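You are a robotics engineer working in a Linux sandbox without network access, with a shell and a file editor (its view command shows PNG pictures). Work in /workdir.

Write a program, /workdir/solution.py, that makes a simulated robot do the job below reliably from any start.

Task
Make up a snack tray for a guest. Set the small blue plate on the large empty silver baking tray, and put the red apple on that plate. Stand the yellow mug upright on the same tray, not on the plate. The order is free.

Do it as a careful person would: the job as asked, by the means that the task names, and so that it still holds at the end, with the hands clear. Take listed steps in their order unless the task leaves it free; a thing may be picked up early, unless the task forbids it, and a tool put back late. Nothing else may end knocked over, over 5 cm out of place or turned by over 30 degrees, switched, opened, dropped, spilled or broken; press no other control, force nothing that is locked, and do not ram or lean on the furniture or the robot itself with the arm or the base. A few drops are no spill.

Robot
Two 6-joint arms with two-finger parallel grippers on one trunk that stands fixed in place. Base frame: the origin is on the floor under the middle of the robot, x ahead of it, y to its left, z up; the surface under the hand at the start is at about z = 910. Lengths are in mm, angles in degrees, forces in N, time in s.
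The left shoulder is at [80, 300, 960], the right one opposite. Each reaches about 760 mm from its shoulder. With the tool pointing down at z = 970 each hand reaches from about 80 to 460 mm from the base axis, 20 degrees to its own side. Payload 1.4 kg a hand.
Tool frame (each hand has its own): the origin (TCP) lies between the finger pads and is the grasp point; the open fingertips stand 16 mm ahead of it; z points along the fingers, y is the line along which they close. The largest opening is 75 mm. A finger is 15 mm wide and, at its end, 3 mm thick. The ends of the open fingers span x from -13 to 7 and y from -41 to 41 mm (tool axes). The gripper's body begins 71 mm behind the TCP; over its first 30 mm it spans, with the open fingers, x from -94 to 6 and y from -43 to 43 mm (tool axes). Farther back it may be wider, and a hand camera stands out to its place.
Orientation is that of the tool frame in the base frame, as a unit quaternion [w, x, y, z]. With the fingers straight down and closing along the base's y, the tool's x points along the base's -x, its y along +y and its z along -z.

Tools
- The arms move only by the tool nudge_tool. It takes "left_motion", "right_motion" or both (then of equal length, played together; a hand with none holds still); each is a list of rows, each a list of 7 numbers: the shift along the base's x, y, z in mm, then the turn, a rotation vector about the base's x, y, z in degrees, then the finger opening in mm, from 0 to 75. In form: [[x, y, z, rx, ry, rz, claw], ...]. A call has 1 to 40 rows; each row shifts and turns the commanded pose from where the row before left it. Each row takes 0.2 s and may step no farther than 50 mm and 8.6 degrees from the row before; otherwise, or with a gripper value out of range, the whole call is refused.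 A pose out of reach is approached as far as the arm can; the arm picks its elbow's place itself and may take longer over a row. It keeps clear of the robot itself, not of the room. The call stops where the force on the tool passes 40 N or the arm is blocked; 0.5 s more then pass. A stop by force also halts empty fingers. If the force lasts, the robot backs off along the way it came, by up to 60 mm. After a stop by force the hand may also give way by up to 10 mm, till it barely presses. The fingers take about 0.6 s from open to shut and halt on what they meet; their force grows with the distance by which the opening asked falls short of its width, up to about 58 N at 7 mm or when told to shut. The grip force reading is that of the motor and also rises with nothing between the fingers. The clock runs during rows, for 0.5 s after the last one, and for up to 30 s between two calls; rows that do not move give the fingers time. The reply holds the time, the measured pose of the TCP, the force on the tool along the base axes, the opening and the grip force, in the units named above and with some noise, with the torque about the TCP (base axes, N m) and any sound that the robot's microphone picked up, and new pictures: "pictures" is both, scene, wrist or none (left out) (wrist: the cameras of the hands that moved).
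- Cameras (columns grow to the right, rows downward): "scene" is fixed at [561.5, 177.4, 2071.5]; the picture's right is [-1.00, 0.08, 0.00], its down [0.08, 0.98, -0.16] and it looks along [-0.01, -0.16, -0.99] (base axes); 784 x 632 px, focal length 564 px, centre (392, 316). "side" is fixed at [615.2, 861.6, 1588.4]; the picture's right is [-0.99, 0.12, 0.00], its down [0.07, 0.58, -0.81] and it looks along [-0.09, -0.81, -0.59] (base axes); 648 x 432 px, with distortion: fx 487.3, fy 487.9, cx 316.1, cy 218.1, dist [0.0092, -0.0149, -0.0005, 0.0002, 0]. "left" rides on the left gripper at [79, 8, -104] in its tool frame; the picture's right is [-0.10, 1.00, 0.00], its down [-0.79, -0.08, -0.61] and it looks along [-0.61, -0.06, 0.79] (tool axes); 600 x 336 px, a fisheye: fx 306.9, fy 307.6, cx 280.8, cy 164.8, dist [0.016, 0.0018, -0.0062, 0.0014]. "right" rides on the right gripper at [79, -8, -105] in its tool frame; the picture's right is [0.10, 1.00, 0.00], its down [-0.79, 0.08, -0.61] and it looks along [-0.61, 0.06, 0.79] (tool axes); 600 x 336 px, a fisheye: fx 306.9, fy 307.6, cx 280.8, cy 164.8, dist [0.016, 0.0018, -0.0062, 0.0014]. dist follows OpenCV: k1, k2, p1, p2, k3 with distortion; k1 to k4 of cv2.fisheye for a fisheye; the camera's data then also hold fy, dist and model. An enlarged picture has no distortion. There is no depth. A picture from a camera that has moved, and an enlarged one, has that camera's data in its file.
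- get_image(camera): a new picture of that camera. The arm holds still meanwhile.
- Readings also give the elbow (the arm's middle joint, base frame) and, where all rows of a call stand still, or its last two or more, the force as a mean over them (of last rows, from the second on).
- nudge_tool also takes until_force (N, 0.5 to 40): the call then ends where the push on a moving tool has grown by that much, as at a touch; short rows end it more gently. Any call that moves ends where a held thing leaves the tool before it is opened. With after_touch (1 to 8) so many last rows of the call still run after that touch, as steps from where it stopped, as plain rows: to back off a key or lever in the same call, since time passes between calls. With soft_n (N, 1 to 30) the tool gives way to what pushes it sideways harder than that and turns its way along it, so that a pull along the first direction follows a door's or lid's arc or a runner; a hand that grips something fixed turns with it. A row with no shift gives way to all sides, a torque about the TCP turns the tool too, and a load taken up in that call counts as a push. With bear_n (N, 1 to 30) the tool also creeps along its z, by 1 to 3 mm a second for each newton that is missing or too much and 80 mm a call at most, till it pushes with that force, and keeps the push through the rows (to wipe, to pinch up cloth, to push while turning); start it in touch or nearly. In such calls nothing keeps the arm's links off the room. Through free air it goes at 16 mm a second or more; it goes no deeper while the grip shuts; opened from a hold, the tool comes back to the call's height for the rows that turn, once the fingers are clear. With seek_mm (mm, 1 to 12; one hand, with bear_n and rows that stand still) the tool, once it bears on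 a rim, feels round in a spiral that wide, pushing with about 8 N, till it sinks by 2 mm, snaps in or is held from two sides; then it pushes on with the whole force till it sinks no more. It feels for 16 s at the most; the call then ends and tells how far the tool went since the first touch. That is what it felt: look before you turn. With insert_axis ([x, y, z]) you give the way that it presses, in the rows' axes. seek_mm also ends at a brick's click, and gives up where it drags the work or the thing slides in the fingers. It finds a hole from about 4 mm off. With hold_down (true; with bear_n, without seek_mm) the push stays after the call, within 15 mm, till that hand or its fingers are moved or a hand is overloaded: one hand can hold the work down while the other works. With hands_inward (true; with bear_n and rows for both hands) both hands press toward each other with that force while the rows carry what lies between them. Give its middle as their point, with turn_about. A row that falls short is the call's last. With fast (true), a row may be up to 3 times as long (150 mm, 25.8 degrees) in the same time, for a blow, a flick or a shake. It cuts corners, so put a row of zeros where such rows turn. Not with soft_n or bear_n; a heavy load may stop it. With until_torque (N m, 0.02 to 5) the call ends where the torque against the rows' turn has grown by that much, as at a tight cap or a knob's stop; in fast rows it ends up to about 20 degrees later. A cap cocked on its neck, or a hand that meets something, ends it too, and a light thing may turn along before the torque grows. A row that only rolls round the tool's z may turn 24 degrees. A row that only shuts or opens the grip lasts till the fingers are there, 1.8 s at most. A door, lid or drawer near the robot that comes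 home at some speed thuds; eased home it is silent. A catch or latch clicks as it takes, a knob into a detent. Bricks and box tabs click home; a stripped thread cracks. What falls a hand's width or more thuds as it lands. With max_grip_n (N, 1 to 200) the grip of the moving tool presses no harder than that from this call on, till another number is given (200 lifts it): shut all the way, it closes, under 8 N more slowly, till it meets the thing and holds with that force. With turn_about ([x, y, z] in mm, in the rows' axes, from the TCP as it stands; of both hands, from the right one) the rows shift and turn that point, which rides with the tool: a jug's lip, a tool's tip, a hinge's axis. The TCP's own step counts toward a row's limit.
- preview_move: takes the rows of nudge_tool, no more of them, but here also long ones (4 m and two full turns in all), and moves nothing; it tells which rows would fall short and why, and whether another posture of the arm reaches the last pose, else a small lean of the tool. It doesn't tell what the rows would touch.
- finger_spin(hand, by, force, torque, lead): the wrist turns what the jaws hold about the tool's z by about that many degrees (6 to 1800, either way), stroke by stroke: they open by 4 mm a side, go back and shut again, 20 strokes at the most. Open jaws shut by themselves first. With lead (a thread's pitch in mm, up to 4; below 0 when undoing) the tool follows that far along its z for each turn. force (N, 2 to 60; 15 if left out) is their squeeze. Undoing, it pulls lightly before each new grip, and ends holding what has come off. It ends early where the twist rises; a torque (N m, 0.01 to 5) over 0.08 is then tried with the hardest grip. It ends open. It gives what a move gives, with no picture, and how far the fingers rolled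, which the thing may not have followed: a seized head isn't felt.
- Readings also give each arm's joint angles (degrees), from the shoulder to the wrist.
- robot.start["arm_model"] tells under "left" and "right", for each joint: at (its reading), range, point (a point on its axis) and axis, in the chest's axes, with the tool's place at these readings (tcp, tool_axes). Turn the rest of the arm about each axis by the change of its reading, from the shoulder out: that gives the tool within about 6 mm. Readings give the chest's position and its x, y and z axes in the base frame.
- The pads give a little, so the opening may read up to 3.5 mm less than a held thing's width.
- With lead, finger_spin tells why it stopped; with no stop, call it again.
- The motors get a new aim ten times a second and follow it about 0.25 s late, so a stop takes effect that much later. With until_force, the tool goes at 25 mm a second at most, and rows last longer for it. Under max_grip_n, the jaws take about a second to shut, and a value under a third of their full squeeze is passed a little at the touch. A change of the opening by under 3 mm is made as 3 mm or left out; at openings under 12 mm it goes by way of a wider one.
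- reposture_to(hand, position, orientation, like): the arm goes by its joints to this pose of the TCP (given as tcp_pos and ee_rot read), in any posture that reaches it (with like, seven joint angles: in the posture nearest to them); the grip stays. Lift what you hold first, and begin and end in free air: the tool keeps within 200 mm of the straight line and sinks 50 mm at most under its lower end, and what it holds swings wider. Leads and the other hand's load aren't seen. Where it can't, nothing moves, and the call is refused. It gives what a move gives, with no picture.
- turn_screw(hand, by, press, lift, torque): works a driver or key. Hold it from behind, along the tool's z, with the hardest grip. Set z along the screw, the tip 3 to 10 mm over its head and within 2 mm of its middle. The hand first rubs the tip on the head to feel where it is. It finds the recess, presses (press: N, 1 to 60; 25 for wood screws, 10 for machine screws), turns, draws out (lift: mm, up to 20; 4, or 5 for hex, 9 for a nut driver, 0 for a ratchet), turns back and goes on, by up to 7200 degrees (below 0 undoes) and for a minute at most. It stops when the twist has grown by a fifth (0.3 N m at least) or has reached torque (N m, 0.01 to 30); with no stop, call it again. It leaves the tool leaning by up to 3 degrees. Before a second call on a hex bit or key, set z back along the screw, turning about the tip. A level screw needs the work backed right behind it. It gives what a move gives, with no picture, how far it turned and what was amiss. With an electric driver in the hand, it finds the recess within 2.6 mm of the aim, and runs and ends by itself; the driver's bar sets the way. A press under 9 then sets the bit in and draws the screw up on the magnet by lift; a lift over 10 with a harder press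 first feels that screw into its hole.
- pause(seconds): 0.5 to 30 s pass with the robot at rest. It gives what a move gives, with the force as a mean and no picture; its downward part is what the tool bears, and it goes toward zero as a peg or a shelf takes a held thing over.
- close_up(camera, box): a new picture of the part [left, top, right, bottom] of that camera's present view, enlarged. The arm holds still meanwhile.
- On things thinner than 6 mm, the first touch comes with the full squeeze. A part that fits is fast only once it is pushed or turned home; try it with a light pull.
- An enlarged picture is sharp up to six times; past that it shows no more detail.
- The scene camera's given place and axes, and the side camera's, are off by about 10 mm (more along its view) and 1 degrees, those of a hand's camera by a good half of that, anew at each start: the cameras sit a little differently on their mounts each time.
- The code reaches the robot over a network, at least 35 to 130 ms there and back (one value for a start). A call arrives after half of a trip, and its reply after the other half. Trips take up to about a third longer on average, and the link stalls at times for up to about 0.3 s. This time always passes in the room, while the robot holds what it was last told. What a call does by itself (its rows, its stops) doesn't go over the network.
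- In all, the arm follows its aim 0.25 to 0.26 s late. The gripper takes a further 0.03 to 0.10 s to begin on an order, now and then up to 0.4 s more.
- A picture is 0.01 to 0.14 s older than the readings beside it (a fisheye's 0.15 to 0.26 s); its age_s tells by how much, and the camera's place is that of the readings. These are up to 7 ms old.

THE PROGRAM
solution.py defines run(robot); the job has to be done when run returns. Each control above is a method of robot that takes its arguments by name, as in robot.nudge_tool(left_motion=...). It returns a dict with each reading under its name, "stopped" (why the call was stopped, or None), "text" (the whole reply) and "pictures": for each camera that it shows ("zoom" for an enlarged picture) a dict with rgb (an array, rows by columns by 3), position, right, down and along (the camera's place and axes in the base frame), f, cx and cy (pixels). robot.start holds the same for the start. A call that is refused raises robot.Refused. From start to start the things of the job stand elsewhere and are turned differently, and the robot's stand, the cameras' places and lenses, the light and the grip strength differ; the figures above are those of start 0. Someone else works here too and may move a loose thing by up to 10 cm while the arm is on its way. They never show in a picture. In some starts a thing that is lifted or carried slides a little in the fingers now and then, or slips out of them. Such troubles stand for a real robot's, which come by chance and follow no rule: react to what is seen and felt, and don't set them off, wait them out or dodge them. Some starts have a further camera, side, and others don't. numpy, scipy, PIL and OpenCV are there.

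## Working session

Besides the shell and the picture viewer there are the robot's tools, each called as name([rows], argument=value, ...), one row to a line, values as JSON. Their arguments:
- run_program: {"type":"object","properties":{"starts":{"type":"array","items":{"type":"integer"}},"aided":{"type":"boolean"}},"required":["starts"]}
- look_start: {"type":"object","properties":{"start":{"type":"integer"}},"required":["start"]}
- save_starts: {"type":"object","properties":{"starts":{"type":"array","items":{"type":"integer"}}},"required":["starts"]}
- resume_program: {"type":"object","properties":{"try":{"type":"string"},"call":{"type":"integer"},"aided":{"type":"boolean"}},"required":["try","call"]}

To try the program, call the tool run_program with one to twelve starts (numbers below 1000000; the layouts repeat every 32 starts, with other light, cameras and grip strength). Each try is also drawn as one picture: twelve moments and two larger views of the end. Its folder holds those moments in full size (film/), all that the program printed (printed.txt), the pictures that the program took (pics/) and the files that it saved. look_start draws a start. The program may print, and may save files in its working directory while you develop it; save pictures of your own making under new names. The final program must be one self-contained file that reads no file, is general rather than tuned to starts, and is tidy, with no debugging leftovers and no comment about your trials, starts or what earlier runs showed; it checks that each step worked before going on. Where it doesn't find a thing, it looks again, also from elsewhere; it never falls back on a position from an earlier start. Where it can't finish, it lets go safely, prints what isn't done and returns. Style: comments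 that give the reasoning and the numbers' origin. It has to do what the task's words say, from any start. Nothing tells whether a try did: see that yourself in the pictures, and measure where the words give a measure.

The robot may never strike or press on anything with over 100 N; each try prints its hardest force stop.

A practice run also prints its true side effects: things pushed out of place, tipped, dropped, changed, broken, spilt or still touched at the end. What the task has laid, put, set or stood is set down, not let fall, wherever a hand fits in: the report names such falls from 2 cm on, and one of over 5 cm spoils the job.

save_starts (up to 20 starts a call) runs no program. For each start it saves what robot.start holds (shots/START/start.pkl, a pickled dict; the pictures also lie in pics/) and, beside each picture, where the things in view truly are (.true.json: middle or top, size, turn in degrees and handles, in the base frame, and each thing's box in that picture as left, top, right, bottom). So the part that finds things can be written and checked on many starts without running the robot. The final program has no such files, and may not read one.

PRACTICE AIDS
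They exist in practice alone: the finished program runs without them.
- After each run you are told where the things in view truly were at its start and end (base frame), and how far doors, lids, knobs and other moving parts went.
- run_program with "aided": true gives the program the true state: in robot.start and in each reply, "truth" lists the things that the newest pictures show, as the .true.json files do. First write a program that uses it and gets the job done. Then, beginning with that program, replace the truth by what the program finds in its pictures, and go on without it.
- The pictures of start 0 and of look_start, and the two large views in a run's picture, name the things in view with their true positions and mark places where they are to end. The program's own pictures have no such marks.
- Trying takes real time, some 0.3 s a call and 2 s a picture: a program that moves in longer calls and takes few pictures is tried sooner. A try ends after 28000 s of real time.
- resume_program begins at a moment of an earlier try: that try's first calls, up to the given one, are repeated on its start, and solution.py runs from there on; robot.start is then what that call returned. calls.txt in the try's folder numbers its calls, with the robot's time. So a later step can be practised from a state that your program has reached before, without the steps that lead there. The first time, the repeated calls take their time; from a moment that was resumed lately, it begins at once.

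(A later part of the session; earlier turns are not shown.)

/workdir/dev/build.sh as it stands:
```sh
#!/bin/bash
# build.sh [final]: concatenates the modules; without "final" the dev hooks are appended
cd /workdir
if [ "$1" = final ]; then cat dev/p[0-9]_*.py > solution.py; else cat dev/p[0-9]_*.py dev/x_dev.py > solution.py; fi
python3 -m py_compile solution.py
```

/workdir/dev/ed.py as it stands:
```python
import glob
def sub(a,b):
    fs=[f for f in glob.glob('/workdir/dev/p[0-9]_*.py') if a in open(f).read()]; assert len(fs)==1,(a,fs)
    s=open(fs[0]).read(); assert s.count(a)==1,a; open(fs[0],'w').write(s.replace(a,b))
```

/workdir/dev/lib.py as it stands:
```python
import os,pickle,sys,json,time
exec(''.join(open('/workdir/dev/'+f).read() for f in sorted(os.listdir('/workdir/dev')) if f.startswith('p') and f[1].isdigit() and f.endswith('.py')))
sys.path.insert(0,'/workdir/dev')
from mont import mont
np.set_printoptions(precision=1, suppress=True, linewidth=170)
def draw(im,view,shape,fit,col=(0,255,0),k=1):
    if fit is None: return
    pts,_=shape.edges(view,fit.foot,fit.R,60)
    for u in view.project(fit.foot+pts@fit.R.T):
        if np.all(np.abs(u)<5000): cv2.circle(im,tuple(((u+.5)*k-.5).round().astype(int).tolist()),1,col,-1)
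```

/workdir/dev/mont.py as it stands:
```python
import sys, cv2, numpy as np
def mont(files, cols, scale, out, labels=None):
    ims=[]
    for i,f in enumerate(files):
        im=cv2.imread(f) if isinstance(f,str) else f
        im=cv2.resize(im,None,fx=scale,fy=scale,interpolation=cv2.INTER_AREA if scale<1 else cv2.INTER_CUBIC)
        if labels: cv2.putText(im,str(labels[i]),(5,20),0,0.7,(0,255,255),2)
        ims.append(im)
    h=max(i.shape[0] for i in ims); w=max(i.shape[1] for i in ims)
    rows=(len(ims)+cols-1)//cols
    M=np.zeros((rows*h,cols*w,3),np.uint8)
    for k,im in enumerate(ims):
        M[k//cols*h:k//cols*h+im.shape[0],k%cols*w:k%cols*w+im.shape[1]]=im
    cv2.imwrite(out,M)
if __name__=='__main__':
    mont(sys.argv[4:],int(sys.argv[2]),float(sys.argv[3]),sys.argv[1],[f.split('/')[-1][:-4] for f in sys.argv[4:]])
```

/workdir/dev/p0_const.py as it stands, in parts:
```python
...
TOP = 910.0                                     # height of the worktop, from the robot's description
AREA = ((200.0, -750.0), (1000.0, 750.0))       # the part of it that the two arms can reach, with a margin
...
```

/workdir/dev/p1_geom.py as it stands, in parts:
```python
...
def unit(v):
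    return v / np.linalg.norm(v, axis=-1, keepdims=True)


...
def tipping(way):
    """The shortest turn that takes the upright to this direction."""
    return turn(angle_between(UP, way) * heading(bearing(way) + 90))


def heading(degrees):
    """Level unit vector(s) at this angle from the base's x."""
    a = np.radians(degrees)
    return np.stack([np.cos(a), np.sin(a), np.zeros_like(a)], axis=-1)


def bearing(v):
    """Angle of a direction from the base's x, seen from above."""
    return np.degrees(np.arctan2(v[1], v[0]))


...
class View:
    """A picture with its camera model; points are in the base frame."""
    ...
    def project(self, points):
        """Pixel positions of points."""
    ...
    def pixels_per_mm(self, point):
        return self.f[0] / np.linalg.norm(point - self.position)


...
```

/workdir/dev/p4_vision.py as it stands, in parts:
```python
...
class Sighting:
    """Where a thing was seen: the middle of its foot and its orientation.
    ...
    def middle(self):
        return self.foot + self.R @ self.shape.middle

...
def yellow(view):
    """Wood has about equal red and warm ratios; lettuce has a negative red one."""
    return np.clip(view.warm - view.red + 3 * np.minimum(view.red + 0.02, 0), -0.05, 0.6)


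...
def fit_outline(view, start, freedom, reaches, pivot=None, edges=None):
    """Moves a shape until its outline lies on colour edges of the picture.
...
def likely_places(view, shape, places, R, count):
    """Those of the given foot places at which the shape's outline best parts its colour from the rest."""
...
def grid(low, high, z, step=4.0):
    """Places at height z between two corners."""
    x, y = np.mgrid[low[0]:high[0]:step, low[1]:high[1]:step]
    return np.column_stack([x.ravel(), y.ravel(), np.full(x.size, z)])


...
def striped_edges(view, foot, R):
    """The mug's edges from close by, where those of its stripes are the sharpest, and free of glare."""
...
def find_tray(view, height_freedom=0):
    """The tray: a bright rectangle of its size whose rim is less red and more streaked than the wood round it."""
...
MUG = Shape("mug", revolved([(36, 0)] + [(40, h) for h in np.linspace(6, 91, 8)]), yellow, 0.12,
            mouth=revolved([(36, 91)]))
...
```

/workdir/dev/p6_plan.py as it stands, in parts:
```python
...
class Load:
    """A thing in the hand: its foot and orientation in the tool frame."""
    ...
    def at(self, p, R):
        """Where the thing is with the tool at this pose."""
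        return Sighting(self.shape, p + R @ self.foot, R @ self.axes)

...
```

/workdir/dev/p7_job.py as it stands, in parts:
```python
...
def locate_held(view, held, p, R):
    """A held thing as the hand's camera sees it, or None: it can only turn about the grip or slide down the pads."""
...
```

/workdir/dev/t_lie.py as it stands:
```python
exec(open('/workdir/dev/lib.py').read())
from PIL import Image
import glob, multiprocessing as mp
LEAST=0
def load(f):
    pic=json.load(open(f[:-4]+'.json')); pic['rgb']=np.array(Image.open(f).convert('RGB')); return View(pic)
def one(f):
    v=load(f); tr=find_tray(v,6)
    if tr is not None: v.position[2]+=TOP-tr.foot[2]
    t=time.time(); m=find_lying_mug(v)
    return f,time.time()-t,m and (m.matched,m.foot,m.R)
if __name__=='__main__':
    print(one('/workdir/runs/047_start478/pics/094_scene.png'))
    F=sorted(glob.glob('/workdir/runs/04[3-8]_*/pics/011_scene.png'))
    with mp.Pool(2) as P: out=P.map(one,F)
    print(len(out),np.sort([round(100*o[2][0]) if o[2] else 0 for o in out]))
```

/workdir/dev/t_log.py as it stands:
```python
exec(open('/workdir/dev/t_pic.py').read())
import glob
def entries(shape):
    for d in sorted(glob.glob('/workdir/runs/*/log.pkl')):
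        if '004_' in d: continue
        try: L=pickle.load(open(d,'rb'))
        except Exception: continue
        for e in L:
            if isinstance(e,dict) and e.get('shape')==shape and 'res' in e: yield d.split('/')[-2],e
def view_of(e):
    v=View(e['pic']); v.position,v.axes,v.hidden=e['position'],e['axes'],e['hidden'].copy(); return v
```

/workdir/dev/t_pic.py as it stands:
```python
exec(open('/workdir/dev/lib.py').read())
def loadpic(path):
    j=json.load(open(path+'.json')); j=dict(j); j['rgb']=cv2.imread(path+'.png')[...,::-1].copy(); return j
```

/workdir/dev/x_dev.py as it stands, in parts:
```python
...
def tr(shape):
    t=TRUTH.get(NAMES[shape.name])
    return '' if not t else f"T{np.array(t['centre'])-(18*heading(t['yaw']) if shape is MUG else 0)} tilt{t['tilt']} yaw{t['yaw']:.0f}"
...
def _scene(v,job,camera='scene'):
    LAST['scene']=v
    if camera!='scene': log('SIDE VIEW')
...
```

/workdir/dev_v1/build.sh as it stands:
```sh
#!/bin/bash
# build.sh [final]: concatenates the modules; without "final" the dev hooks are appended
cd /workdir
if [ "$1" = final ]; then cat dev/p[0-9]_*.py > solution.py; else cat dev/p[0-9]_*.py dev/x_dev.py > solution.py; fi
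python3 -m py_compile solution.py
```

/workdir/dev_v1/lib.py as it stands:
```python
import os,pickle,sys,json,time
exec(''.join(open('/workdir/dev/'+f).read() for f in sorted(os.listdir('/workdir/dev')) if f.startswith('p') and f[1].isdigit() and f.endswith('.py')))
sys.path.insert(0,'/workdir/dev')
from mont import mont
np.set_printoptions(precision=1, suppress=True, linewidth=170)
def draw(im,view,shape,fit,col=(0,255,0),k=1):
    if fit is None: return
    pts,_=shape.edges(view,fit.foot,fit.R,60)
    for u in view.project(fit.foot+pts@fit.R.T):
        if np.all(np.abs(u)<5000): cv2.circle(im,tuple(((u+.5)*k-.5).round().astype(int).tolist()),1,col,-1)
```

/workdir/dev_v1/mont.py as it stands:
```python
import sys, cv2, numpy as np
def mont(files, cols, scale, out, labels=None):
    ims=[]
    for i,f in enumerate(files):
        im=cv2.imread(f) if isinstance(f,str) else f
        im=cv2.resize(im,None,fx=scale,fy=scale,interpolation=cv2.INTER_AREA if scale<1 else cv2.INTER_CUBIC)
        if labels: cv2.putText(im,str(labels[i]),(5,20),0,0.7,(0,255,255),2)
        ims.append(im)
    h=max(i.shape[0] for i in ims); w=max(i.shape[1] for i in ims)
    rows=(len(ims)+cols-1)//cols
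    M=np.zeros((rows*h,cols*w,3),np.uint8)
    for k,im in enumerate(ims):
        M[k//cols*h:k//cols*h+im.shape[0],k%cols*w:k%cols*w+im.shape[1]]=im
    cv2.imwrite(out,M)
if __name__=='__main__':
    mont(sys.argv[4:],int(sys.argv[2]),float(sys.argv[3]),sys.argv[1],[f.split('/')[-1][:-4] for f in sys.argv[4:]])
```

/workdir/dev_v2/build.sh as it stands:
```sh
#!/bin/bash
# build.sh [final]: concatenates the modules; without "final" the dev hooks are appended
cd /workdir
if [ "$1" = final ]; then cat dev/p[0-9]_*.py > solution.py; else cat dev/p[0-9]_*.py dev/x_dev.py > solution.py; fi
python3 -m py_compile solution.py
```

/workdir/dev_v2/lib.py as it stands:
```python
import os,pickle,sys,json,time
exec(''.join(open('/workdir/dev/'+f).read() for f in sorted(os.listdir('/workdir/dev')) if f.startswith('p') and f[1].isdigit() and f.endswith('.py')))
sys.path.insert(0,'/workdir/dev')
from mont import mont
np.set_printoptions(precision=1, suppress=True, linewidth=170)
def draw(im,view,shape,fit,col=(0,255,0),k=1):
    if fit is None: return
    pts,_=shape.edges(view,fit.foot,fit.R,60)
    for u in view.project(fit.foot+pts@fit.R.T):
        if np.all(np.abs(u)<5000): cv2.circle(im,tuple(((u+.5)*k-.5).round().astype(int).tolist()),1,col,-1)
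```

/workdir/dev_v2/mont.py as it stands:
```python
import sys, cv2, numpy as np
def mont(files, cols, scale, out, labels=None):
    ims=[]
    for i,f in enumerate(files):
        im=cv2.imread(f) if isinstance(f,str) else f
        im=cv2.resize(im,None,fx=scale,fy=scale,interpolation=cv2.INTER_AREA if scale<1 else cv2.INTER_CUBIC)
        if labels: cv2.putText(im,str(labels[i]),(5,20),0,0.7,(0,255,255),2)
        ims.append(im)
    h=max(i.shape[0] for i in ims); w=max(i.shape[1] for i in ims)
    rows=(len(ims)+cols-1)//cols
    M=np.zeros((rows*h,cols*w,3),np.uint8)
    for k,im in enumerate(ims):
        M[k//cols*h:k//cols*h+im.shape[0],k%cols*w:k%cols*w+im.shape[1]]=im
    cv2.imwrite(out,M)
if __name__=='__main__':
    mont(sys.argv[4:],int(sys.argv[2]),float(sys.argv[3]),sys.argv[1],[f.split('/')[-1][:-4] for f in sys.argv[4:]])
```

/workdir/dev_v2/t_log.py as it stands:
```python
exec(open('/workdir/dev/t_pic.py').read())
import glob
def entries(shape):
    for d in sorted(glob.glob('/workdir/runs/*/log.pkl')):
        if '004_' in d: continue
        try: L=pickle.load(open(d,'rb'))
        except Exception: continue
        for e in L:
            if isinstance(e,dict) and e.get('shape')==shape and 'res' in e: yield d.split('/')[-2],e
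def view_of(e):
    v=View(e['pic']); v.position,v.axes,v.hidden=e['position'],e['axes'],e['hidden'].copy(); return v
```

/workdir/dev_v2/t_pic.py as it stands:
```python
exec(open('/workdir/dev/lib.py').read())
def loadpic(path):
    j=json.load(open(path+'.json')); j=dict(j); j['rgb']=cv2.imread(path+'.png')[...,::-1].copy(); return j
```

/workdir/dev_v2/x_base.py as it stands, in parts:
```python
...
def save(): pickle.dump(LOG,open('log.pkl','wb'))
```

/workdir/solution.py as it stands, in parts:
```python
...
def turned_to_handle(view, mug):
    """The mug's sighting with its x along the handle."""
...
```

```bash
cd /workdir; cat > dev/t_lie3.py <<'E'
exec(open('/workdir/dev/lib.py').read())
from PIL import Image
def load(f):
    pic=json.load(open(f[:-4]+'.json')); pic['rgb']=np.array(Image.open(f).convert('RGB')); return View(pic)
for n in ('142','145','148','155'):
    v=load(f'/workdir/runs/051_start2/pics/{n}_scene.png'); tr=find_tray(v,6)
    v.position[2]+=TOP-tr.foot[2]
    fits=[]
    for way in heading(np.arange(0,180,20.0)):
        R=tipping(way)
        for place in likely_places(v,MUG,grid(*AREA,TOP+MUG.radius),R,1):
            for start in Sighting(MUG,place,R),Sighting(MUG,place+2*R@MUG.middle,tipping(-way)):
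                fit=fit_outline(v,start,[10,10,0,0,0,10],(9,6,4))
                f2=fit_outline(v,fit,[3,3,0,0,0,3],(4,3,3),edges=striped_edges)
                fits.append((f2.matched,fit.matched,f2))
    fits.sort(key=lambda t:-t[0])
    print(n,[(round(a,2),round(b,2),f.middle.round(),round(bearing(f.R[:,2]))) for a,b,f in fits[:5]])
    if n=='142':
        f=fits[0][2]; c=v.project(f.middle).astype(int); S=6
        im=cv2.resize(v.rgb[c[1]-60:c[1]+60,c[0]-60:c[0]+60],None,fx=S,fy=S,interpolation=cv2.INTER_CUBIC)
        y=cv2.resize(np.clip(yellow(v)*400,0,255).astype(np.uint8)[c[1]-60:c[1]+60,c[0]-60:c[0]+60],None,fx=S,fy=S,interpolation=cv2.INTER_CUBIC)
        pts,_=striped_edges(v,f.foot,f.R); px=(v.project(f.foot+pts@f.R.T)-c+60+.5)*S
        y=np.dstack([y]*3)
        for p in px: cv2.circle(y,tuple(p.astype(int)),2,(255,0,0),-1)
        Image.fromarray(np.hstack([im,y])).save('/workdir/view/lie3.png')
E
python3 dev/t_lie3.py
```

```text
142 [(np.float64(0.67), np.float64(0.64), array([476., 355., 950.]), -167), (np.float64(0.67), np.float64(0.67), array([476., 355., 950.]), -167), (np.float64(0.67), np.float64(0.45), array([475., 354., 950.]), -165), (np.float64(0.53), np.float64(0.73), array([488., 337., 950.]), 73), (np.float64(0.5), np.float64(0.69), array([489., 337., 950.]), 72)]
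145 [(np.float64(0.69), np.float64(0.63), array([476., 356., 950.]), -167), (np.float64(0.69), np.float64(0.48), array([475., 355., 950.]), -164), (np.float64(0.68), np.float64(0.62), array([476., 356., 950.]), -167), (np.float64(0.52), np.float64(0.64), array([489., 337., 950.]), 72), (np.float64(0.51), np.float64(0.48), array([486., 364., 950.]), 174)]
148 [(np.float64(0.68), np.float64(0.48), array([475., 355., 950.]), -165), (np.float64(0.67), np.float64(0.61), array([476., 356., 950.]), -167), (np.float64(0.67), np.float64(0.63), array([476., 356., 950.]), -167), (np.float64(0.51), np.float64(0.67), array([489., 338., 950.]), 72), (np.float64(0.5), np.float64(0.47), array([486., 364., 950.]), 173)]
155 [(np.float64(0.69), np.float64(0.63), array([476., 356., 950.]), -167), (np.float64(0.68), np.float64(0.66), array([476., 356., 950.]), -167), (np.float64(0.67), np.float64(0.44), array([475., 355., 950.]), -165), (np.float64(0.51), np.float64(0.67), array([489., 338., 950.]), 71), (np.float64(0.5), np.float64(0.66), array([479., 357., 950.]), 15)]
```

View /workdir/view/lie3.png

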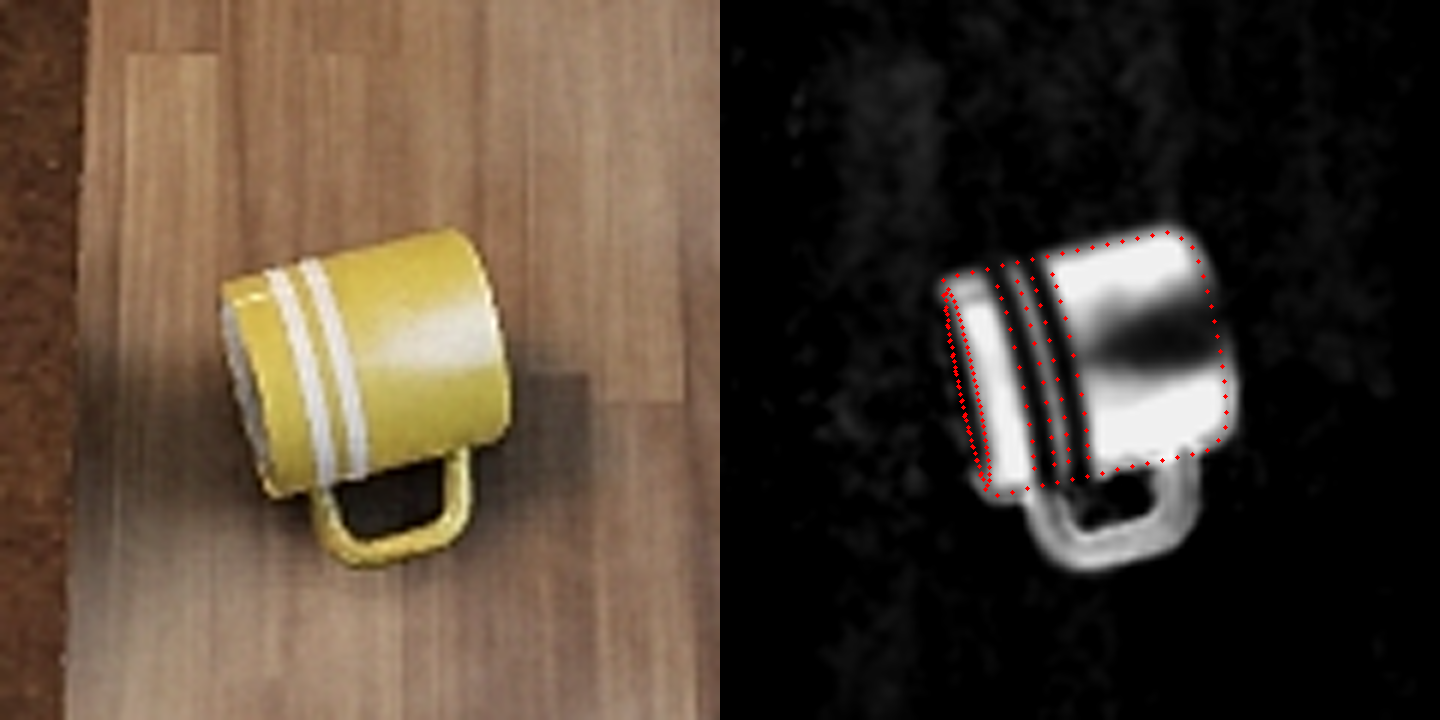

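```bash
cd /workdir; PYTHONPATH=dev python3 - <<'E'
from ed import sub
sub("""        if self.mouth is not None and (view.position - foot) @ R[:, 2] > self.mouth[0, 2] + 5:
            loops.append((self.mouth, -1.0))
""","""        if self.mouth is not None:      # it takes 7 pixels between its near and far edges to tell them apart
            radius, _, height = self.mouth[0]
            rim = foot + height * R[:, 2]
            if 2 * radius * view.pixels_per_mm(rim) * unit(view.position - rim) @ R[:, 2] > 7:
                loops.append((self.mouth, -1.0))
""")
E
cat dev/lib.py; dev/build.sh; python3 dev/t_lie3.py; cat dev/t_mug4.py; time python3 dev/t_lie.py
```

```text
import os,pickle,sys,json,time
exec(''.join(open('/workdir/dev/'+f).read() for f in sorted(os.listdir('/workdir/dev')) if f.startswith('p') and f[1].isdigit() and f.endswith('.py')))
sys.path.insert(0,'/workdir/dev')
from mont import mont
np.set_printoptions(precision=1, suppress=True, linewidth=170)
def draw(im,view,shape,fit,col=(0,255,0),k=1):
    if fit is None: return
    pts,_=shape.edges(view,fit.foot,fit.R,60)
    for u in view.project(fit.foot+pts@fit.R.T):
        if np.all(np.abs(u)<5000): cv2.circle(im,tuple(((u+.5)*k-.5).round().astype(int).tolist()),1,col,-1)
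142 [(np.float64(0.78), np.float64(0.45), array([475., 354., 950.]), -165), (np.float64(0.77), np.float64(0.89), array([477., 356., 950.]), -169), (np.float64(0.76), np.float64(0.9), array([477., 356., 950.]), -169), (np.float64(0.53), np.float64(0.73), array([488., 337., 950.]), 73), (np.float64(0.5), np.float64(0.69), array([489., 337., 950.]), 72)]
145 [(np.float64(0.81), np.float64(0.48), array([475., 355., 950.]), -165), (np.float64(0.74), np.float64(0.9), array([477., 357., 950.]), -169), (np.float64(0.72), np.float64(0.89), array([477., 357., 950.]), -169), (np.float64(0.52), np.float64(0.64), array([489., 337., 950.]), 72), (np.float64(0.51), np.float64(0.48), array([486., 364., 950.]), 174)]
148 [(np.float64(0.74), np.float64(0.89), array([477., 357., 950.]), -169), (np.float64(0.73), np.float64(0.88), array([477., 357., 950.]), -169), (np.float64(0.53), np.float64(0.61), array([478., 353., 950.]), -153), (np.float64(0.51), np.float64(0.67), array([489., 338., 950.]), 72), (np.float64(0.5), np.float64(0.47), array([486., 364., 950.]), 173)]
155 [(np.float64(0.79), np.float64(0.44), array([475., 355., 950.]), -165), (np.float64(0.78), np.float64(0.89), array([477., 357., 950.]), -169), (np.float64(0.76), np.float64(0.87), array([477., 357., 950.]), -169), (np.float64(0.51), np.float64(0.67), array([489., 338., 950.]), 71), (np.float64(0.5), np.float64(0.66), array([479., 357., 950.]), 15)]
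exec(open('/workdir/dev/t_log.py').read())
import multiprocessing as mp
from itertools import groupby
VAR=sys.argv[1]
BARE=Shape('mug',MUG.surface,yellow,0.12)
class Striped(Shape):
    def edges(self, view, foot, R):
        camera=R.T @ (view.position - foot)
        points, normals = (MUG if VAR in 'BD' and camera[2]>96 else BARE).edges(view, foot, R, 60 if VAR in 'AB' else 40)
        arc = 40 * heading(bearing(camera) + np.linspace(-55, 55, 12))
        for height, way in ((54, 1), (61.5, -1), (67, 1), (74.5, -1), (92.5, 1))[:4 if VAR in 'BD' else 5]:
            ring = arc + height * UP
            along = np.gradient(view.project(foot + ring @ R.T), axis=0)
            points, normals = np.vstack([points, ring]), np.vstack([normals, way * unit(along[:, ::-1] * [1, -1])])
        return points, normals
HM=Striped('mug',MUG.surface,yellow,0.12)
def new(view,held,p,R):
    down = unit(R[2, 1] * R[:, 1] - UP)
    fits=[fit_outline(view,Sighting(HM,held.foot+s*down,held.R),[2,2,2,5,5,0],(8,5,4,3,3),pivot=p) for s in (0,7,14,21)]
    return fits
def one(g):
    out=[]; load=None
    for e in g:
        p,R=e['p'],e['R']; v=view_of(e)
        held=Sighting(MUG,e['foot'],e['footR']) if load is None or e['n']-n>2 else load.at(p,R)
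        fits=new(v,held,p,R); k=int(np.argmax([f.matched+0.15*(f is fits[0]) for f in fits])); f=fits[k]
        tip=p+15*R[:,2]; dep=lambda x: 92-(tip-x.foot)@x.R[:,2]
        load=Load(Sighting(MUG,f.foot,f.R) if f.matched>0.55 else held,p,R); n=e['n']
        out.append(dict(d=e['d'],n=n,k=k,m=f.matched,m0=fits[0].matched,dep=dep(f),dep0=dep(held),tilt=f.tilt,T=e['truth'].get('mug',{}).get('tilt',np.nan),ru=max([x.matched for x in fits if abs(dep(x)-dep(f))>6],default=0),foot=f.foot,R=f.R))
    return out
if __name__=='__main__':
    X=pickle.load(open('/workdir/dev/mug_held.pkl','rb'))
    with mp.Pool(2) as P: out=sum(P.map(one,[list(g) for d,g in groupby(X,key=lambda e:e['d'])]),[])
    pickle.dump(out,open(f'/tmp/mug4{VAR}.pkl','wb'))
    A=lambda k: np.array([o[k] for o in out]); pc=lambda x,q: np.nanpercentile(x,q)
    print(VAR,'m',pc(100*A('m'),[0,1,5,25,50]),'ru',pc(100*A('ru'),[50,95,99,100]),'tilt err',pc(A('tilt')-A('T'),[0,5,50,95,100]),'ddep',pc((A('dep')-A('dep0'))[A('k')==0],[0,1,5,50,95,99,100]))
    print('  ',' | '.join(f"{o['d'][:3]}_{o['d'][9:]}:{o['n']} {o['dep0']:.0f}>{o['dep']:.0f} m{100*o['m']:.0f}/{100*o['m0']:.0f}" for o in out if o['k'] or o['d'][:3]=='048'))
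('/workdir/runs/047_start478/pics/094_scene.png', 2.4369235038757324, (np.float64(0.8518518518518519), array([438.9, 226.3, 950. ]), array([[-0.8, -0.5,  0.2],
       [ 0.2,  0.1,  1. ],
       [-0.5,  0.9, -0. ]])))
43 [0 0 0 0 0 0 0 0 0 0 0 0 0 0 0 0 0 0 0 0 0 0 0 0 0 0 0 0 0 0 0 0 0 0 0 0 0 0 0 0 0 0 0]
real	1m21.498s
user	2m18.261s
sys	0m4.422s
```

```bash
cd /workdir; cat > dev/t_mug7.py <<'E'
exec(open('/workdir/dev/t_log.py').read())
import multiprocessing as mp
from itertools import groupby
def one(g):
    out=[]; load=None
    for e in g:
        p,R=e['p'],e['R']; v=view_of(e)
        held=Sighting(MUG,e['foot'],e['footR']) if load is None or e['n']-n>2 else load.at(p,R)
        f=locate_held(v,held,p,R)
        tip=p+15*R[:,2]; dep=lambda x: 92-(tip-x.foot)@x.R[:,2]
        load=Load(f or held,p,R); n=e['n']
        out.append(dict(d=e['d'],n=n,m=f.matched if f else 0,dep=dep(f or held),dep0=dep(held),tilt=(f or held).tilt,T=e['truth'].get('mug',{}).get('tilt',np.nan),bare=load.barely_held))
    return out
if __name__=='__main__':
    X=pickle.load(open('/workdir/dev/mug_held.pkl','rb'))
    with mp.Pool(2) as P: out=sum(P.map(one,[list(g) for d,g in groupby(X,key=lambda e:e['d'])]),[])
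    A=lambda k: np.array([o[k] for o in out]); pc=lambda x,q: np.nanpercentile(x,q)
    print(len(out),'m',pc(100*A('m'),[0,1,5,25,50]),'tilt err',pc(A('tilt')-A('T'),[0,5,50,95,100]),'ddep',pc((A('dep')-A('dep0')),[0,1,5,50,95,99,100]))
    print('  ',' | '.join(f"{o['d'][:3]}_{o['d'][9:]}:{o['n']} {o['dep0']:.0f}>{o['dep']:.0f} m{100*o['m']:.0f}" for o in out if o['bare']))
E
time python3 dev/t_mug7.py
```

```text
653 m [68.8 71.5 75.5 81.  84.6] tilt err [-6.6 -3.5  0.2  4.   6.3] ddep [-24.6 -13.5  -1.4   0.1   1.5   3.5   4.4]
   024_309:22 8>8 m79 | 035_429:14 24>7 m90 | 035_429:15 7>7 m90 | 035_429:16 7>7 m93 | 035_429:17 7>7 m90 | 046_469:29 26>2 m86 | 046_469:30 2>1 m85 | 046_469:31 1>2 m87 | 046_469:32 2>-1 m87 | 046_472:25 24>3 m88 | 048_496:129 24>0 m83 | 048_496:132 23>0 m85
real	0m50.808s
user	1m35.864s
sys	0m2.302s
```

```bash
cd /workdir; PYTHONPATH=dev python3 - <<'E'
from ed import sub
sub("""are carried low and in short stretches, with a look after each, and are set down by feel. After every attempt
the arm leaves the view and a new survey decides what is still to do; the same loop takes up a thing that was
moved or has slipped, and stands the apple up again if it has come to lie on its side. Lengths are in mm and
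angles in degrees, in the base frame unless stated.
""","""are carried low and in short stretches, with a look after each, and are set down by feel; a mug that has slid to
the fingertips is stood down and taken anew. After every attempt the arm leaves the view and a new survey decides
what is still to do. So the same loop takes up a thing that was moved or has slipped out, and stands the apple or
the mug up again if it has come to lie on its side. Lengths are in mm and angles in degrees, in the base frame
unless stated.
""")
sub("""    best = max(fits, key=lambda fit: fit.matched, default=None)
    return turned_to_handle(view, best)""","""    best = max(fits, key=lambda fit: fit.matched, default=None)
    # A standing mug matches the edges of a lying one by two thirds at the most.
    return turned_to_handle(view, best)""")
E
dev/build.sh final; cp solution.py dev/final_v8.py
awk 'length>120{print FILENAME": "FNR": "length}' solution.py
python3 - <<'E'
import ast,re
src=open('/workdir/solution.py').read()
t=ast.parse(src)
names=set()
for n in ast.walk(t):
    if isinstance(n,(ast.FunctionDef,ast.ClassDef)): names.add(n.name)
    if isinstance(n,ast.Name) and isinstance(n.ctx,ast.Store): names.add(n.id)
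    if isinstance(n,ast.Attribute) and isinstance(n.ctx,ast.Store): names.add(n.attr)
    if isinstance(n,ast.arg): names.add(n.arg)
for n in sorted(names):
    if len(re.findall(r'\b'+n+r'\b',src))<2: print('once:',n)
for f in ast.walk(t):
    if isinstance(f,ast.FunctionDef):
        st={n.id for n in ast.walk(f) if isinstance(n,ast.Name) and isinstance(n.ctx,ast.Store)}|{a.arg for a in f.args.args}
        ld={n.id for n in ast.walk(f) if isinstance(n,ast.Name) and isinstance(n.ctx,ast.Load)}
        u=st-ld-{'_','self'}
        if u: print(f.name,u)
E
wc -l solution.py; grep -n "open(\|truth\|log(" solution.py
```

```text
1706 solution.py
112:        logs = np.log(cv2.GaussianBlur(self.rgb.astype(np.float32), (0, 0), 0.8) + 8)
```

run_program(starts=[502,503,504,505,506,507,508,509,510,511,512,513])

```text
start 502: the program ran to its end; ended at 203 s after 139 calls; force stops 0; side effects: none; picture: runs/052_start502/film.png
truly, at the start (base frame, mm): small plate middle [453.0, -429.0, 934.0], turned -107.0 degrees; baking tray middle [556.0, -21.0, 919.0], turned -14.0 degrees; eating apple middle [633.0, 221.0, 940.0], turned 69.0 degrees; mug middle [487.0, 391.0, 956.0], turned 86.0 degrees; granite worktop saver middle [530.0, -450.0, 917.0], turned -178.0 degrees; wrapped biscuit middle [613.0, -318.0, 937.0], turned -160.0 degrees; wrapped biscuit middle [615.0, -315.0, 928.0], turned -120.0 degrees; lettuce heart middle [728.0, 320.0, 933.0], turned -180.0 degrees
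truly, at the end (base frame, mm): small plate middle [589.0, 0.0, 924.0], turned -51.0 degrees; baking tray middle [557.0, -21.0, 919.0], turned -14.0 degrees; eating apple middle [596.0, -5.0, 949.0], turned 46.0 degrees; mug middle [454.0, -21.0, 960.0], turned 51.0 degrees; granite worktop saver middle [530.0, -450.0, 917.0], turned -178.0 degrees; wrapped biscuit middle [613.0, -318.0, 937.0], turned -160.0 degrees; wrapped biscuit middle [615.0, -315.0, 928.0], turned -120.0 degrees
The snack tray is made up.

start 503: the program ran to its end; ended at 208 s after 149 calls; force stops 0; side effects: none; picture: runs/052_start503/film.png
truly, at the start (base frame, mm): small plate middle [499.0, -369.0, 934.0], turned 81.0 degrees; baking tray middle [534.0, 77.0, 919.0], turned -176.0 degrees; eating apple middle [613.0, 400.0, 940.0], turned -151.0 degrees; mug middle [484.0, 379.0, 956.0], turned 53.0 degrees; granite worktop saver middle [580.0, -300.0, 917.0], turned -178.0 degrees; crockery cupboard left door middle [394.0, 362.0, 498.0], turned to 0.0 degrees (shut 0.0, open 100.0); teapot lid middle [628.0, -695.0, 1037.0], turned -180.0 degrees; teapot middle [622.0, -698.0, 969.0], turned -152.0 degrees
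truly, at the end (base frame, mm): small plate middle [585.0, 98.0, 924.0], turned 112.0 degrees; baking tray middle [534.0, 77.0, 919.0], turned -176.0 degrees; eating apple middle [575.0, 109.0, 949.0], turned -178.0 degrees; mug middle [443.0, 45.0, 960.0], turned 10.0 degrees; granite worktop saver middle [580.0, -300.0, 917.0], turned -178.0 degrees
truly, parts that move: crockery cupboard left door turns from 0 (shut) to 100 (open) degrees: 0 at the start, 0 to 0 on the way, 0 at the end
Looking again: the apple is not seen where it was
The snack tray is made up.

start 504: the program ran to its end; ended at 226 s after 154 calls; force stops 0; side effects: none; picture: runs/052_start504/film.png
truly, at the start (base frame, mm): small plate middle [490.0, -287.0, 934.0], turned -4.0 degrees; baking tray middle [624.0, 85.0, 919.0], turned -177.0 degrees; eating apple middle [738.0, 310.0, 940.0], turned -118.0 degrees; mug middle [426.0, 322.0, 956.0], turned 20.0 degrees; granite worktop saver middle [580.0, -350.0, 917.0], turned -178.0 degrees; wrapped biscuit middle [663.0, -218.0, 937.0], turned -160.0 degrees; wrapped biscuit middle [665.0, -215.0, 928.0], turned -120.0 degrees; crockery cupboard right door middle [394.0, -204.0, 498.0], turned to 0.0 degrees (shut 0.0, open 88.0)
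truly, at the end (base frame, mm): small plate middle [648.0, 112.0, 924.0], turned 16.0 degrees; baking tray middle [624.0, 85.0, 919.0], turned -177.0 degrees; eating apple middle [648.0, 98.0, 949.0], turned -135.0 degrees; mug middle [537.0, 21.0, 960.0], turned -30.0 degrees; granite worktop saver middle [580.0, -350.0, 917.0], turned -178.0 degrees
truly, parts that move: crockery cupboard right door turns from 0 (shut) to 88 (open) degrees: 0 at the start, 0 to 0 on the way, 0 at the end
Looking again: the plate is not seen where it was
The snack tray is made up.

start 505: the program ran to its end; ended at 205 s after 142 calls; force stops 0; side effects: none; picture: runs/052_start505/film.png
truly, at the start (base frame, mm): small plate middle [497.0, -374.0, 934.0], turned 16.0 degrees; baking tray middle [584.0, -2.0, 919.0], turned -174.0 degrees; eating apple middle [660.0, 340.0, 940.0], turned 175.0 degrees; mug middle [507.0, 239.0, 956.0], turned -158.0 degrees; granite worktop saver middle [580.0, -400.0, 917.0], turned -178.0 degrees; crockery cupboard left door middle [394.0, 262.0, 498.0], turned to 0.0 degrees (shut 0.0, open 100.0); sink cupboard left door middle [132.0, -612.0, 498.0], turned to 0.0 degrees (shut 0.0, open 84.0)
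truly, at the end (base frame, mm): small plate middle [618.0, 27.0, 924.0], turned 57.0 degrees; baking tray middle [584.0, -2.0, 919.0], turned -174.0 degrees; eating apple middle [618.0, 24.0, 949.0], turned 117.0 degrees; mug middle [465.0, -1.0, 960.0], turned 149.0 degrees; granite worktop saver middle [580.0, -400.0, 917.0], turned -178.0 degrees
truly, parts that move: crockery cupboard left door turns from 0 (shut) to 100 (open) degrees: 0 at the start, 0 to 0 on the way, 0 at the end; sink cupboard left door turns from 0 (shut) to 84 (open) degrees: 0 at the start, 0 to 0 on the way, 0 at the end
The snack tray is made up.

start 506: the program ran to its end; ended at 194 s after 137 calls; force stops 0; side effects: none; picture: runs/052_start506/film.png
truly, at the start (base frame, mm): small plate middle [532.0, -346.0, 934.0], turned -177.0 degrees; baking tray middle [595.0, 113.0, 919.0], turned 9.0 degrees; eating apple middle [694.0, 374.0, 940.0], turned -159.0 degrees; mug middle [458.0, 370.0, 956.0], turned -76.0 degrees; granite worktop saver middle [580.0, -300.0, 917.0], turned -178.0 degrees; crockery cupboard left door middle [394.0, 362.0, 498.0], turned to 0.0 degrees (shut 0.0, open 100.0); teapot lid middle [628.0, -695.0, 1037.0], turned -180.0 degrees; teapot middle [622.0, -698.0, 969.0], turned -152.0 degrees
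truly, at the end (base frame, mm): small plate middle [632.0, 144.0, 924.0], turned -147.0 degrees; baking tray middle [595.0, 113.0, 919.0], turned 9.0 degrees; eating apple middle [635.0, 148.0, 949.0], turned -174.0 degrees; mug middle [494.0, 71.0, 960.0], turned -107.0 degrees; granite worktop saver middle [580.0, -300.0, 917.0], turned -178.0 degrees
truly, parts that move: crockery cupboard left door turns from 0 (shut) to 100 (open) degrees: 0 at the start, 0 to 0 on the way, 0 at the end
The snack tray is made up.

start 507: the program ran to its end; ended at 209 s after 144 calls; force stops 0; side effects: none; picture: runs/052_start507/film.png
truly, at the start (base frame, mm): small plate middle [534.0, -485.0, 934.0], turned -18.0 degrees; baking tray middle [533.0, -70.0, 919.0], turned -4.0 degrees; eating apple middle [646.0, 277.0, 940.0], turned -9.0 degrees; mug middle [520.0, 187.0, 956.0], turned -132.0 degrees; granite worktop saver middle [580.0, -450.0, 917.0], turned -178.0 degrees; crockery cupboard left door middle [394.0, 212.0, 498.0], turned to 0.0 degrees (shut 0.0, open 100.0); sink cupboard left door middle [132.0, -662.0, 498.0], turned to 0.0 degrees (shut 0.0, open 84.0); teapot middle [622.0, -848.0, 969.0], turned -152.0 degrees
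truly, at the end (base frame, mm): small plate middle [570.0, -49.0, 924.0], turned 17.0 degrees; baking tray middle [533.0, -70.0, 919.0], turned -4.0 degrees; eating apple middle [573.0, -53.0, 949.0], turned -48.0 degrees; mug middle [405.0, -71.0, 960.0], turned -157.0 degrees; granite worktop saver middle [580.0, -450.0, 917.0], turned -178.0 degrees
truly, parts that move: crockery cupboard left door turns from 0 (shut) to 100 (open) degrees: 0 at the start, 0 to 0 on the way, 0 at the end; sink cupboard left door turns from 0 (shut) to 84 (open) degrees: 0 at the start, 0 to 0 on the way, 0 at the end
The snack tray is made up.

start 508: the program ran to its end; ended at 229 s after 157 calls; force stops 0; side effects: none; picture: runs/052_start508/film.png
truly, at the start (base frame, mm): small plate middle [574.0, -417.0, 934.0], turned -13.0 degrees; baking tray middle [595.0, 44.0, 919.0], turned -168.0 degrees; eating apple middle [619.0, 273.0, 940.0], turned 64.0 degrees; mug middle [469.0, 322.0, 956.0], turned -151.0 degrees; granite worktop saver middle [580.0, -400.0, 917.0], turned -178.0 degrees; wrapped biscuit middle [663.0, -268.0, 937.0], turned -160.0 degrees; wrapped biscuit middle [665.0, -265.0, 928.0], turned -120.0 degrees; crockery cupboard left door middle [394.0, 262.0, 498.0], turned to 0.0 degrees (shut 0.0, open 100.0); crockery cupboard right door middle [394.0, -254.0, 498.0], turned to 0.0 degrees (shut 0.0, open 88.0)
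truly, at the end (base frame, mm): small plate middle [634.0, 74.0, 924.0], turned 31.0 degrees; baking tray middle [595.0, 44.0, 919.0], turned -168.0 degrees; eating apple middle [633.0, 74.0, 949.0], turned 59.0 degrees; mug middle [470.0, 32.0, 960.0], turned 161.0 degrees; granite worktop saver middle [580.0, -400.0, 917.0], turned -178.0 degrees
truly, parts that move: crockery cupboard left door turns from 0 (shut) to 100 (open) degrees: 0 at the start, 0 to 0 on the way, 0 at the end; crockery cupboard right door turns from 0 (shut) to 88 (open) degrees: 0 at the start, 0 to 0 on the way, 0 at the end
Looking again: the plate is not seen where it was
The snack tray is made up.

start 509: the program ran to its end; ended at 216 s after 145 calls; force stops 0; side effects: none; picture: runs/052_start509/film.png
truly, at the start (base frame, mm): small plate middle [508.0, -303.0, 934.0], turned -116.0 degrees; baking tray middle [580.0, 20.0, 919.0], turned -180.0 degrees; eating apple middle [612.0, 216.0, 940.0], turned -95.0 degrees; mug middle [522.0, 408.0, 956.0], turned 106.0 degrees; granite worktop saver middle [580.0, -400.0, 917.0], turned -178.0 degrees; wrapped biscuit middle [663.0, -268.0, 937.0], turned -160.0 degrees; wrapped biscuit middle [665.0, -265.0, 928.0], turned -120.0 degrees; crockery cupboard left door middle [394.0, 262.0, 498.0], turned to 0.0 degrees (shut 0.0, open 100.0); crockery cupboard right door middle [394.0, -254.0, 498.0], turned to 0.0 degrees (shut 0.0, open 88.0)
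truly, at the end (base frame, mm): small plate middle [613.0, 43.0, 924.0], turned -75.0 degrees; baking tray middle [580.0, 20.0, 919.0], turned 180.0 degrees; eating apple middle [622.0, 37.0, 949.0], turned -111.0 degrees; mug middle [482.0, 82.0, 960.0], turned 66.0 degrees; granite worktop saver middle [580.0, -400.0, 917.0], turned -178.0 degrees
truly, parts that move: crockery cupboard left door turns from 0 (shut) to 100 (open) degrees: 0 at the start, 0 to 0 on the way, 0 at the end; crockery cupboard right door turns from 0 (shut) to 88 (open) degrees: 0 at the start, 0 to 0 on the way, 0 at the end
Looking again: the plate is not seen where it was
The snack tray is made up.

start 510: the program ran to its end; ended at 212 s after 143 calls; force stops 0; side effects: none; picture: runs/052_start510/film.png
truly, at the start (base frame, mm): small plate middle [520.0, -295.0, 934.0], turned -156.0 degrees; baking tray middle [579.0, 26.0, 919.0], turned -12.0 degrees; eating apple middle [634.0, 269.0, 940.0], turned -34.0 degrees; mug middle [425.0, 279.0, 956.0], turned 160.0 degrees; granite worktop saver middle [580.0, -400.0, 917.0], turned -178.0 degrees; wrapped biscuit middle [663.0, -268.0, 937.0], turned -160.0 degrees; wrapped biscuit middle [665.0, -265.0, 928.0], turned -120.0 degrees; crockery cupboard right door middle [394.0, -254.0, 498.0], turned to 0.0 degrees (shut 0.0, open 88.0); crockery cupboard left door middle [394.0, 262.0, 498.0], turned to 0.0 degrees (shut 0.0, open 100.0)
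truly, at the end (base frame, mm): small plate middle [616.0, 51.0, 924.0], turned -116.0 degrees; baking tray middle [579.0, 26.0, 919.0], turned -12.0 degrees; eating apple middle [626.0, 42.0, 949.0], turned -62.0 degrees; mug middle [456.0, 21.0, 960.0], turned 121.0 degrees; granite worktop saver middle [580.0, -400.0, 917.0], turned -178.0 degrees
truly, parts that move: crockery cupboard right door turns from 0 (shut) to 88 (open) degrees: 0 at the start, 0 to 0 on the way, 0 at the end; crockery cupboard left door turns from 0 (shut) to 100 (open) degrees: 0 at the start, 0 to 0 on the way, 0 at the end
The snack tray is made up.

start 511: the program ran to its end; ended at 231 s after 154 calls; force stops 0; side effects: none; picture: runs/052_start511/film.png
truly, at the start (base frame, mm): small plate middle [505.0, -286.0, 934.0], turned 19.0 degrees; baking tray middle [626.0, 28.0, 919.0], turned 11.0 degrees; eating apple middle [646.0, 348.0, 940.0], turned 117.0 degrees; mug middle [509.0, 355.0, 956.0], turned -36.0 degrees; granite worktop saver middle [580.0, -400.0, 917.0], turned -178.0 degrees; wrapped biscuit middle [663.0, -268.0, 937.0], turned -160.0 degrees; wrapped biscuit middle [665.0, -265.0, 928.0], turned -120.0 degrees; crockery cupboard right door middle [394.0, -254.0, 498.0], turned to 0.0 degrees (shut 0.0, open 88.0); crockery cupboard left door middle [394.0, 262.0, 498.0], turned to 0.0 degrees (shut 0.0, open 100.0)
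truly, at the end (base frame, mm): small plate middle [664.0, 59.0, 924.0], turned 53.0 degrees; baking tray middle [626.0, 28.0, 919.0], turned 11.0 degrees; eating apple middle [660.0, 59.0, 949.0], turned 75.0 degrees; mug middle [524.0, 0.0, 960.0], turned -74.0 degrees; granite worktop saver middle [580.0, -400.0, 917.0], turned -178.0 degrees
truly, parts that move: crockery cupboard right door turns from 0 (shut) to 88 (open) degrees: 0 at the start, 0 to 0 on the way, 0 at the end; crockery cupboard left door turns from 0 (shut) to 100 (open) degrees: 0 at the start, 0 to 0 on the way, 0 at the end
Looking again: the plate is not seen where it was
The snack tray is made up.

start 512: the program ran to its end; ended at 197 s after 132 calls; force stops 0; side effects: none; picture: runs/052_start512/film.png
truly, at the start (base frame, mm): small plate middle [557.0, -352.0, 934.0], turned -14.0 degrees; baking tray middle [639.0, 119.0, 919.0], turned -179.0 degrees; eating apple middle [569.0, 369.0, 940.0], turned -100.0 degrees; mug middle [449.0, 415.0, 956.0], turned 161.0 degrees; granite worktop saver middle [530.0, -350.0, 917.0], turned -178.0 degrees; teapot lid middle [578.0, -745.0, 1037.0], turned -180.0 degrees; teapot middle [572.0, -748.0, 969.0], turned -152.0 degrees
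truly, at the end (base frame, mm): small plate middle [660.0, 144.0, 924.0], turned 14.0 degrees; baking tray middle [639.0, 119.0, 919.0], turned -179.0 degrees; eating apple middle [672.0, 137.0, 949.0], turned -130.0 degrees; mug middle [535.0, 82.0, 960.0], turned 106.0 degrees; granite worktop saver middle [530.0, -350.0, 917.0], turned -178.0 degrees
The snack tray is made up.

start 513: the program ran to its end; ended at 235 s after 159 calls; force stops 0; side effects: none; picture: runs/052_start513/film.png
truly, at the start (base frame, mm): small plate middle [517.0, -316.0, 934.0], turned -127.0 degrees; baking tray middle [530.0, 84.0, 919.0], turned -5.0 degrees; eating apple middle [651.0, 392.0, 940.0], turned 123.0 degrees; mug middle [477.0, 426.0, 956.0], turned -99.0 degrees; granite worktop saver middle [580.0, -300.0, 917.0], turned -178.0 degrees; wrapped biscuit middle [663.0, -168.0, 937.0], turned -160.0 degrees; wrapped biscuit middle [665.0, -165.0, 928.0], turned -120.0 degrees; crockery cupboard left door middle [394.0, 362.0, 498.0], turned to 0.0 degrees (shut 0.0, open 100.0); crockery cupboard right door middle [394.0, -154.0, 498.0], turned to 0.0 degrees (shut 0.0, open 88.0)
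truly, at the end (base frame, mm): small plate middle [597.0, 106.0, 924.0], turned -91.0 degrees; baking tray middle [530.0, 84.0, 919.0], turned -5.0 degrees; eating apple middle [608.0, 97.0, 949.0], turned 60.0 degrees; mug middle [420.0, 62.0, 960.0], turned -156.0 degrees; granite worktop saver middle [580.0, -300.0, 917.0], turned -178.0 degrees
truly, parts that move: crockery cupboard left door turns from 0 (shut) to 100 (open) degrees: 0 at the start, 0 to 0 on the way, 0 at the end; crockery cupboard right door turns from 0 (shut) to 88 (open) degrees: 0 at the start, 0 to 0 on the way, 0 at the end
Looking again: the apple is not seen where it was
The snack tray is made up.
```

```bash
cd /workdir; cmp solution.py dev/final_v8.py && echo "solution.py == final_v8"; ls runs | tail -13; ls runs/052_start502 runs/052_start502/film
python3 - <<'E'
import numpy as np
# true end places as printed by the run: plate, tray (x, y, turn), apple, mug
E={502:((589,0),(557,-21,-14),(596,-5),(454,-21)),503:((585,98),(534,77,-176),(575,109),(443,45)),
504:((648,112),(624,85,-177),(648,98),(537,21)),505:((618,27),(584,-2,-174),(618,24),(465,-1)),
506:((632,144),(595,113,9),(635,148),(494,71)),507:((570,-49),(533,-70,-4),(573,-53),(405,-71)),
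508:((634,74),(595,44,-168),(633,74),(470,32)),509:((613,43),(580,20,180),(622,37),(482,82)),
510:((616,51),(579,26,-12),(626,42),(456,21)),511:((664,59),(626,28,11),(660,59),(524,0)),
512:((660,144),(639,119,-179),(672,137),(535,82)),513:((597,106),(530,84,-5),(608,97),(420,62))}
for s,(p,t,a,m) in E.items():
    p,a,m=map(np.array,(p,a,m)); c,n=np.cos(np.radians(t[2])),np.sin(np.radians(t[2]))
    loc=lambda x: np.abs((x-t[:2])@np.array([[c,-n],[n,c]]))
    print(s,'plate from both tray edges',([195,135]-loc(p)).round(),'mug',([195,135]-loc(m)).round(),'apple off plate middle',np.linalg.norm(a-p).round(),'mug-plate',np.linalg.norm(m-p).round())
E
```

```text
solution.py == final_v8
051_start7
052_start502
052_start503
052_start504
052_start505
052_start506
052_start507
052_start508
052_start509
052_start510
052_start511
052_start512
052_start513
runs/052_start502:
calls.txt
film
film.png
pics
printed.txt
solution.py

runs/052_start502/film:
00_0s.png
01_18s.png
02_35s.png
03_47s.png
04_63s.png
05_84s.png
06_103s.png
07_118s.png
08_135s.png
09_158s.png
10_187s.png
11_203s.png
502 plate from both tray edges [169. 107.] mug [ 95. 110.] apple off plate middle 9.0 mug-plate 137.0
503 plate from both tray edges [143. 118.] mug [102. 109.] apple off plate middle 15.0 mug-plate 152.0
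504 plate from both tray edges [170. 109.] mug [105.  76.] apple off plate middle 14.0 mug-plate 144.0
505 plate from both tray edges [158. 110.] mug [ 77. 122.] apple off plate middle 3.0 mug-plate 156.0
506 plate from both tray edges [154. 110.] mug [ 89. 109.] apple off plate middle 5.0 mug-plate 156.0
507 plate from both tray edges [160. 111.] mug [ 67. 125.] apple off plate middle 5.0 mug-plate 166.0
508 plate from both tray edges [151. 114.] mug [ 70. 121.] apple off plate middle 1.0 mug-plate 169.0
509 plate from both tray edges [162. 112.] mug [97. 73.] apple off plate middle 11.0 mug-plate 137.0
510 plate from both tray edges [164. 103.] mug [ 76. 105.] apple off plate middle 13.0 mug-plate 163.0
511 plate from both tray edges [152. 112.] mug [ 90. 127.] apple off plate middle 4.0 mug-plate 152.0
512 plate from both tray edges [174. 110.] mug [ 90. 100.] apple off plate middle 14.0 mug-plate 140.0
513 plate from both tray edges [130. 107.] mug [ 87. 103.] apple off plate middle 14.0 mug-plate 182.0
```

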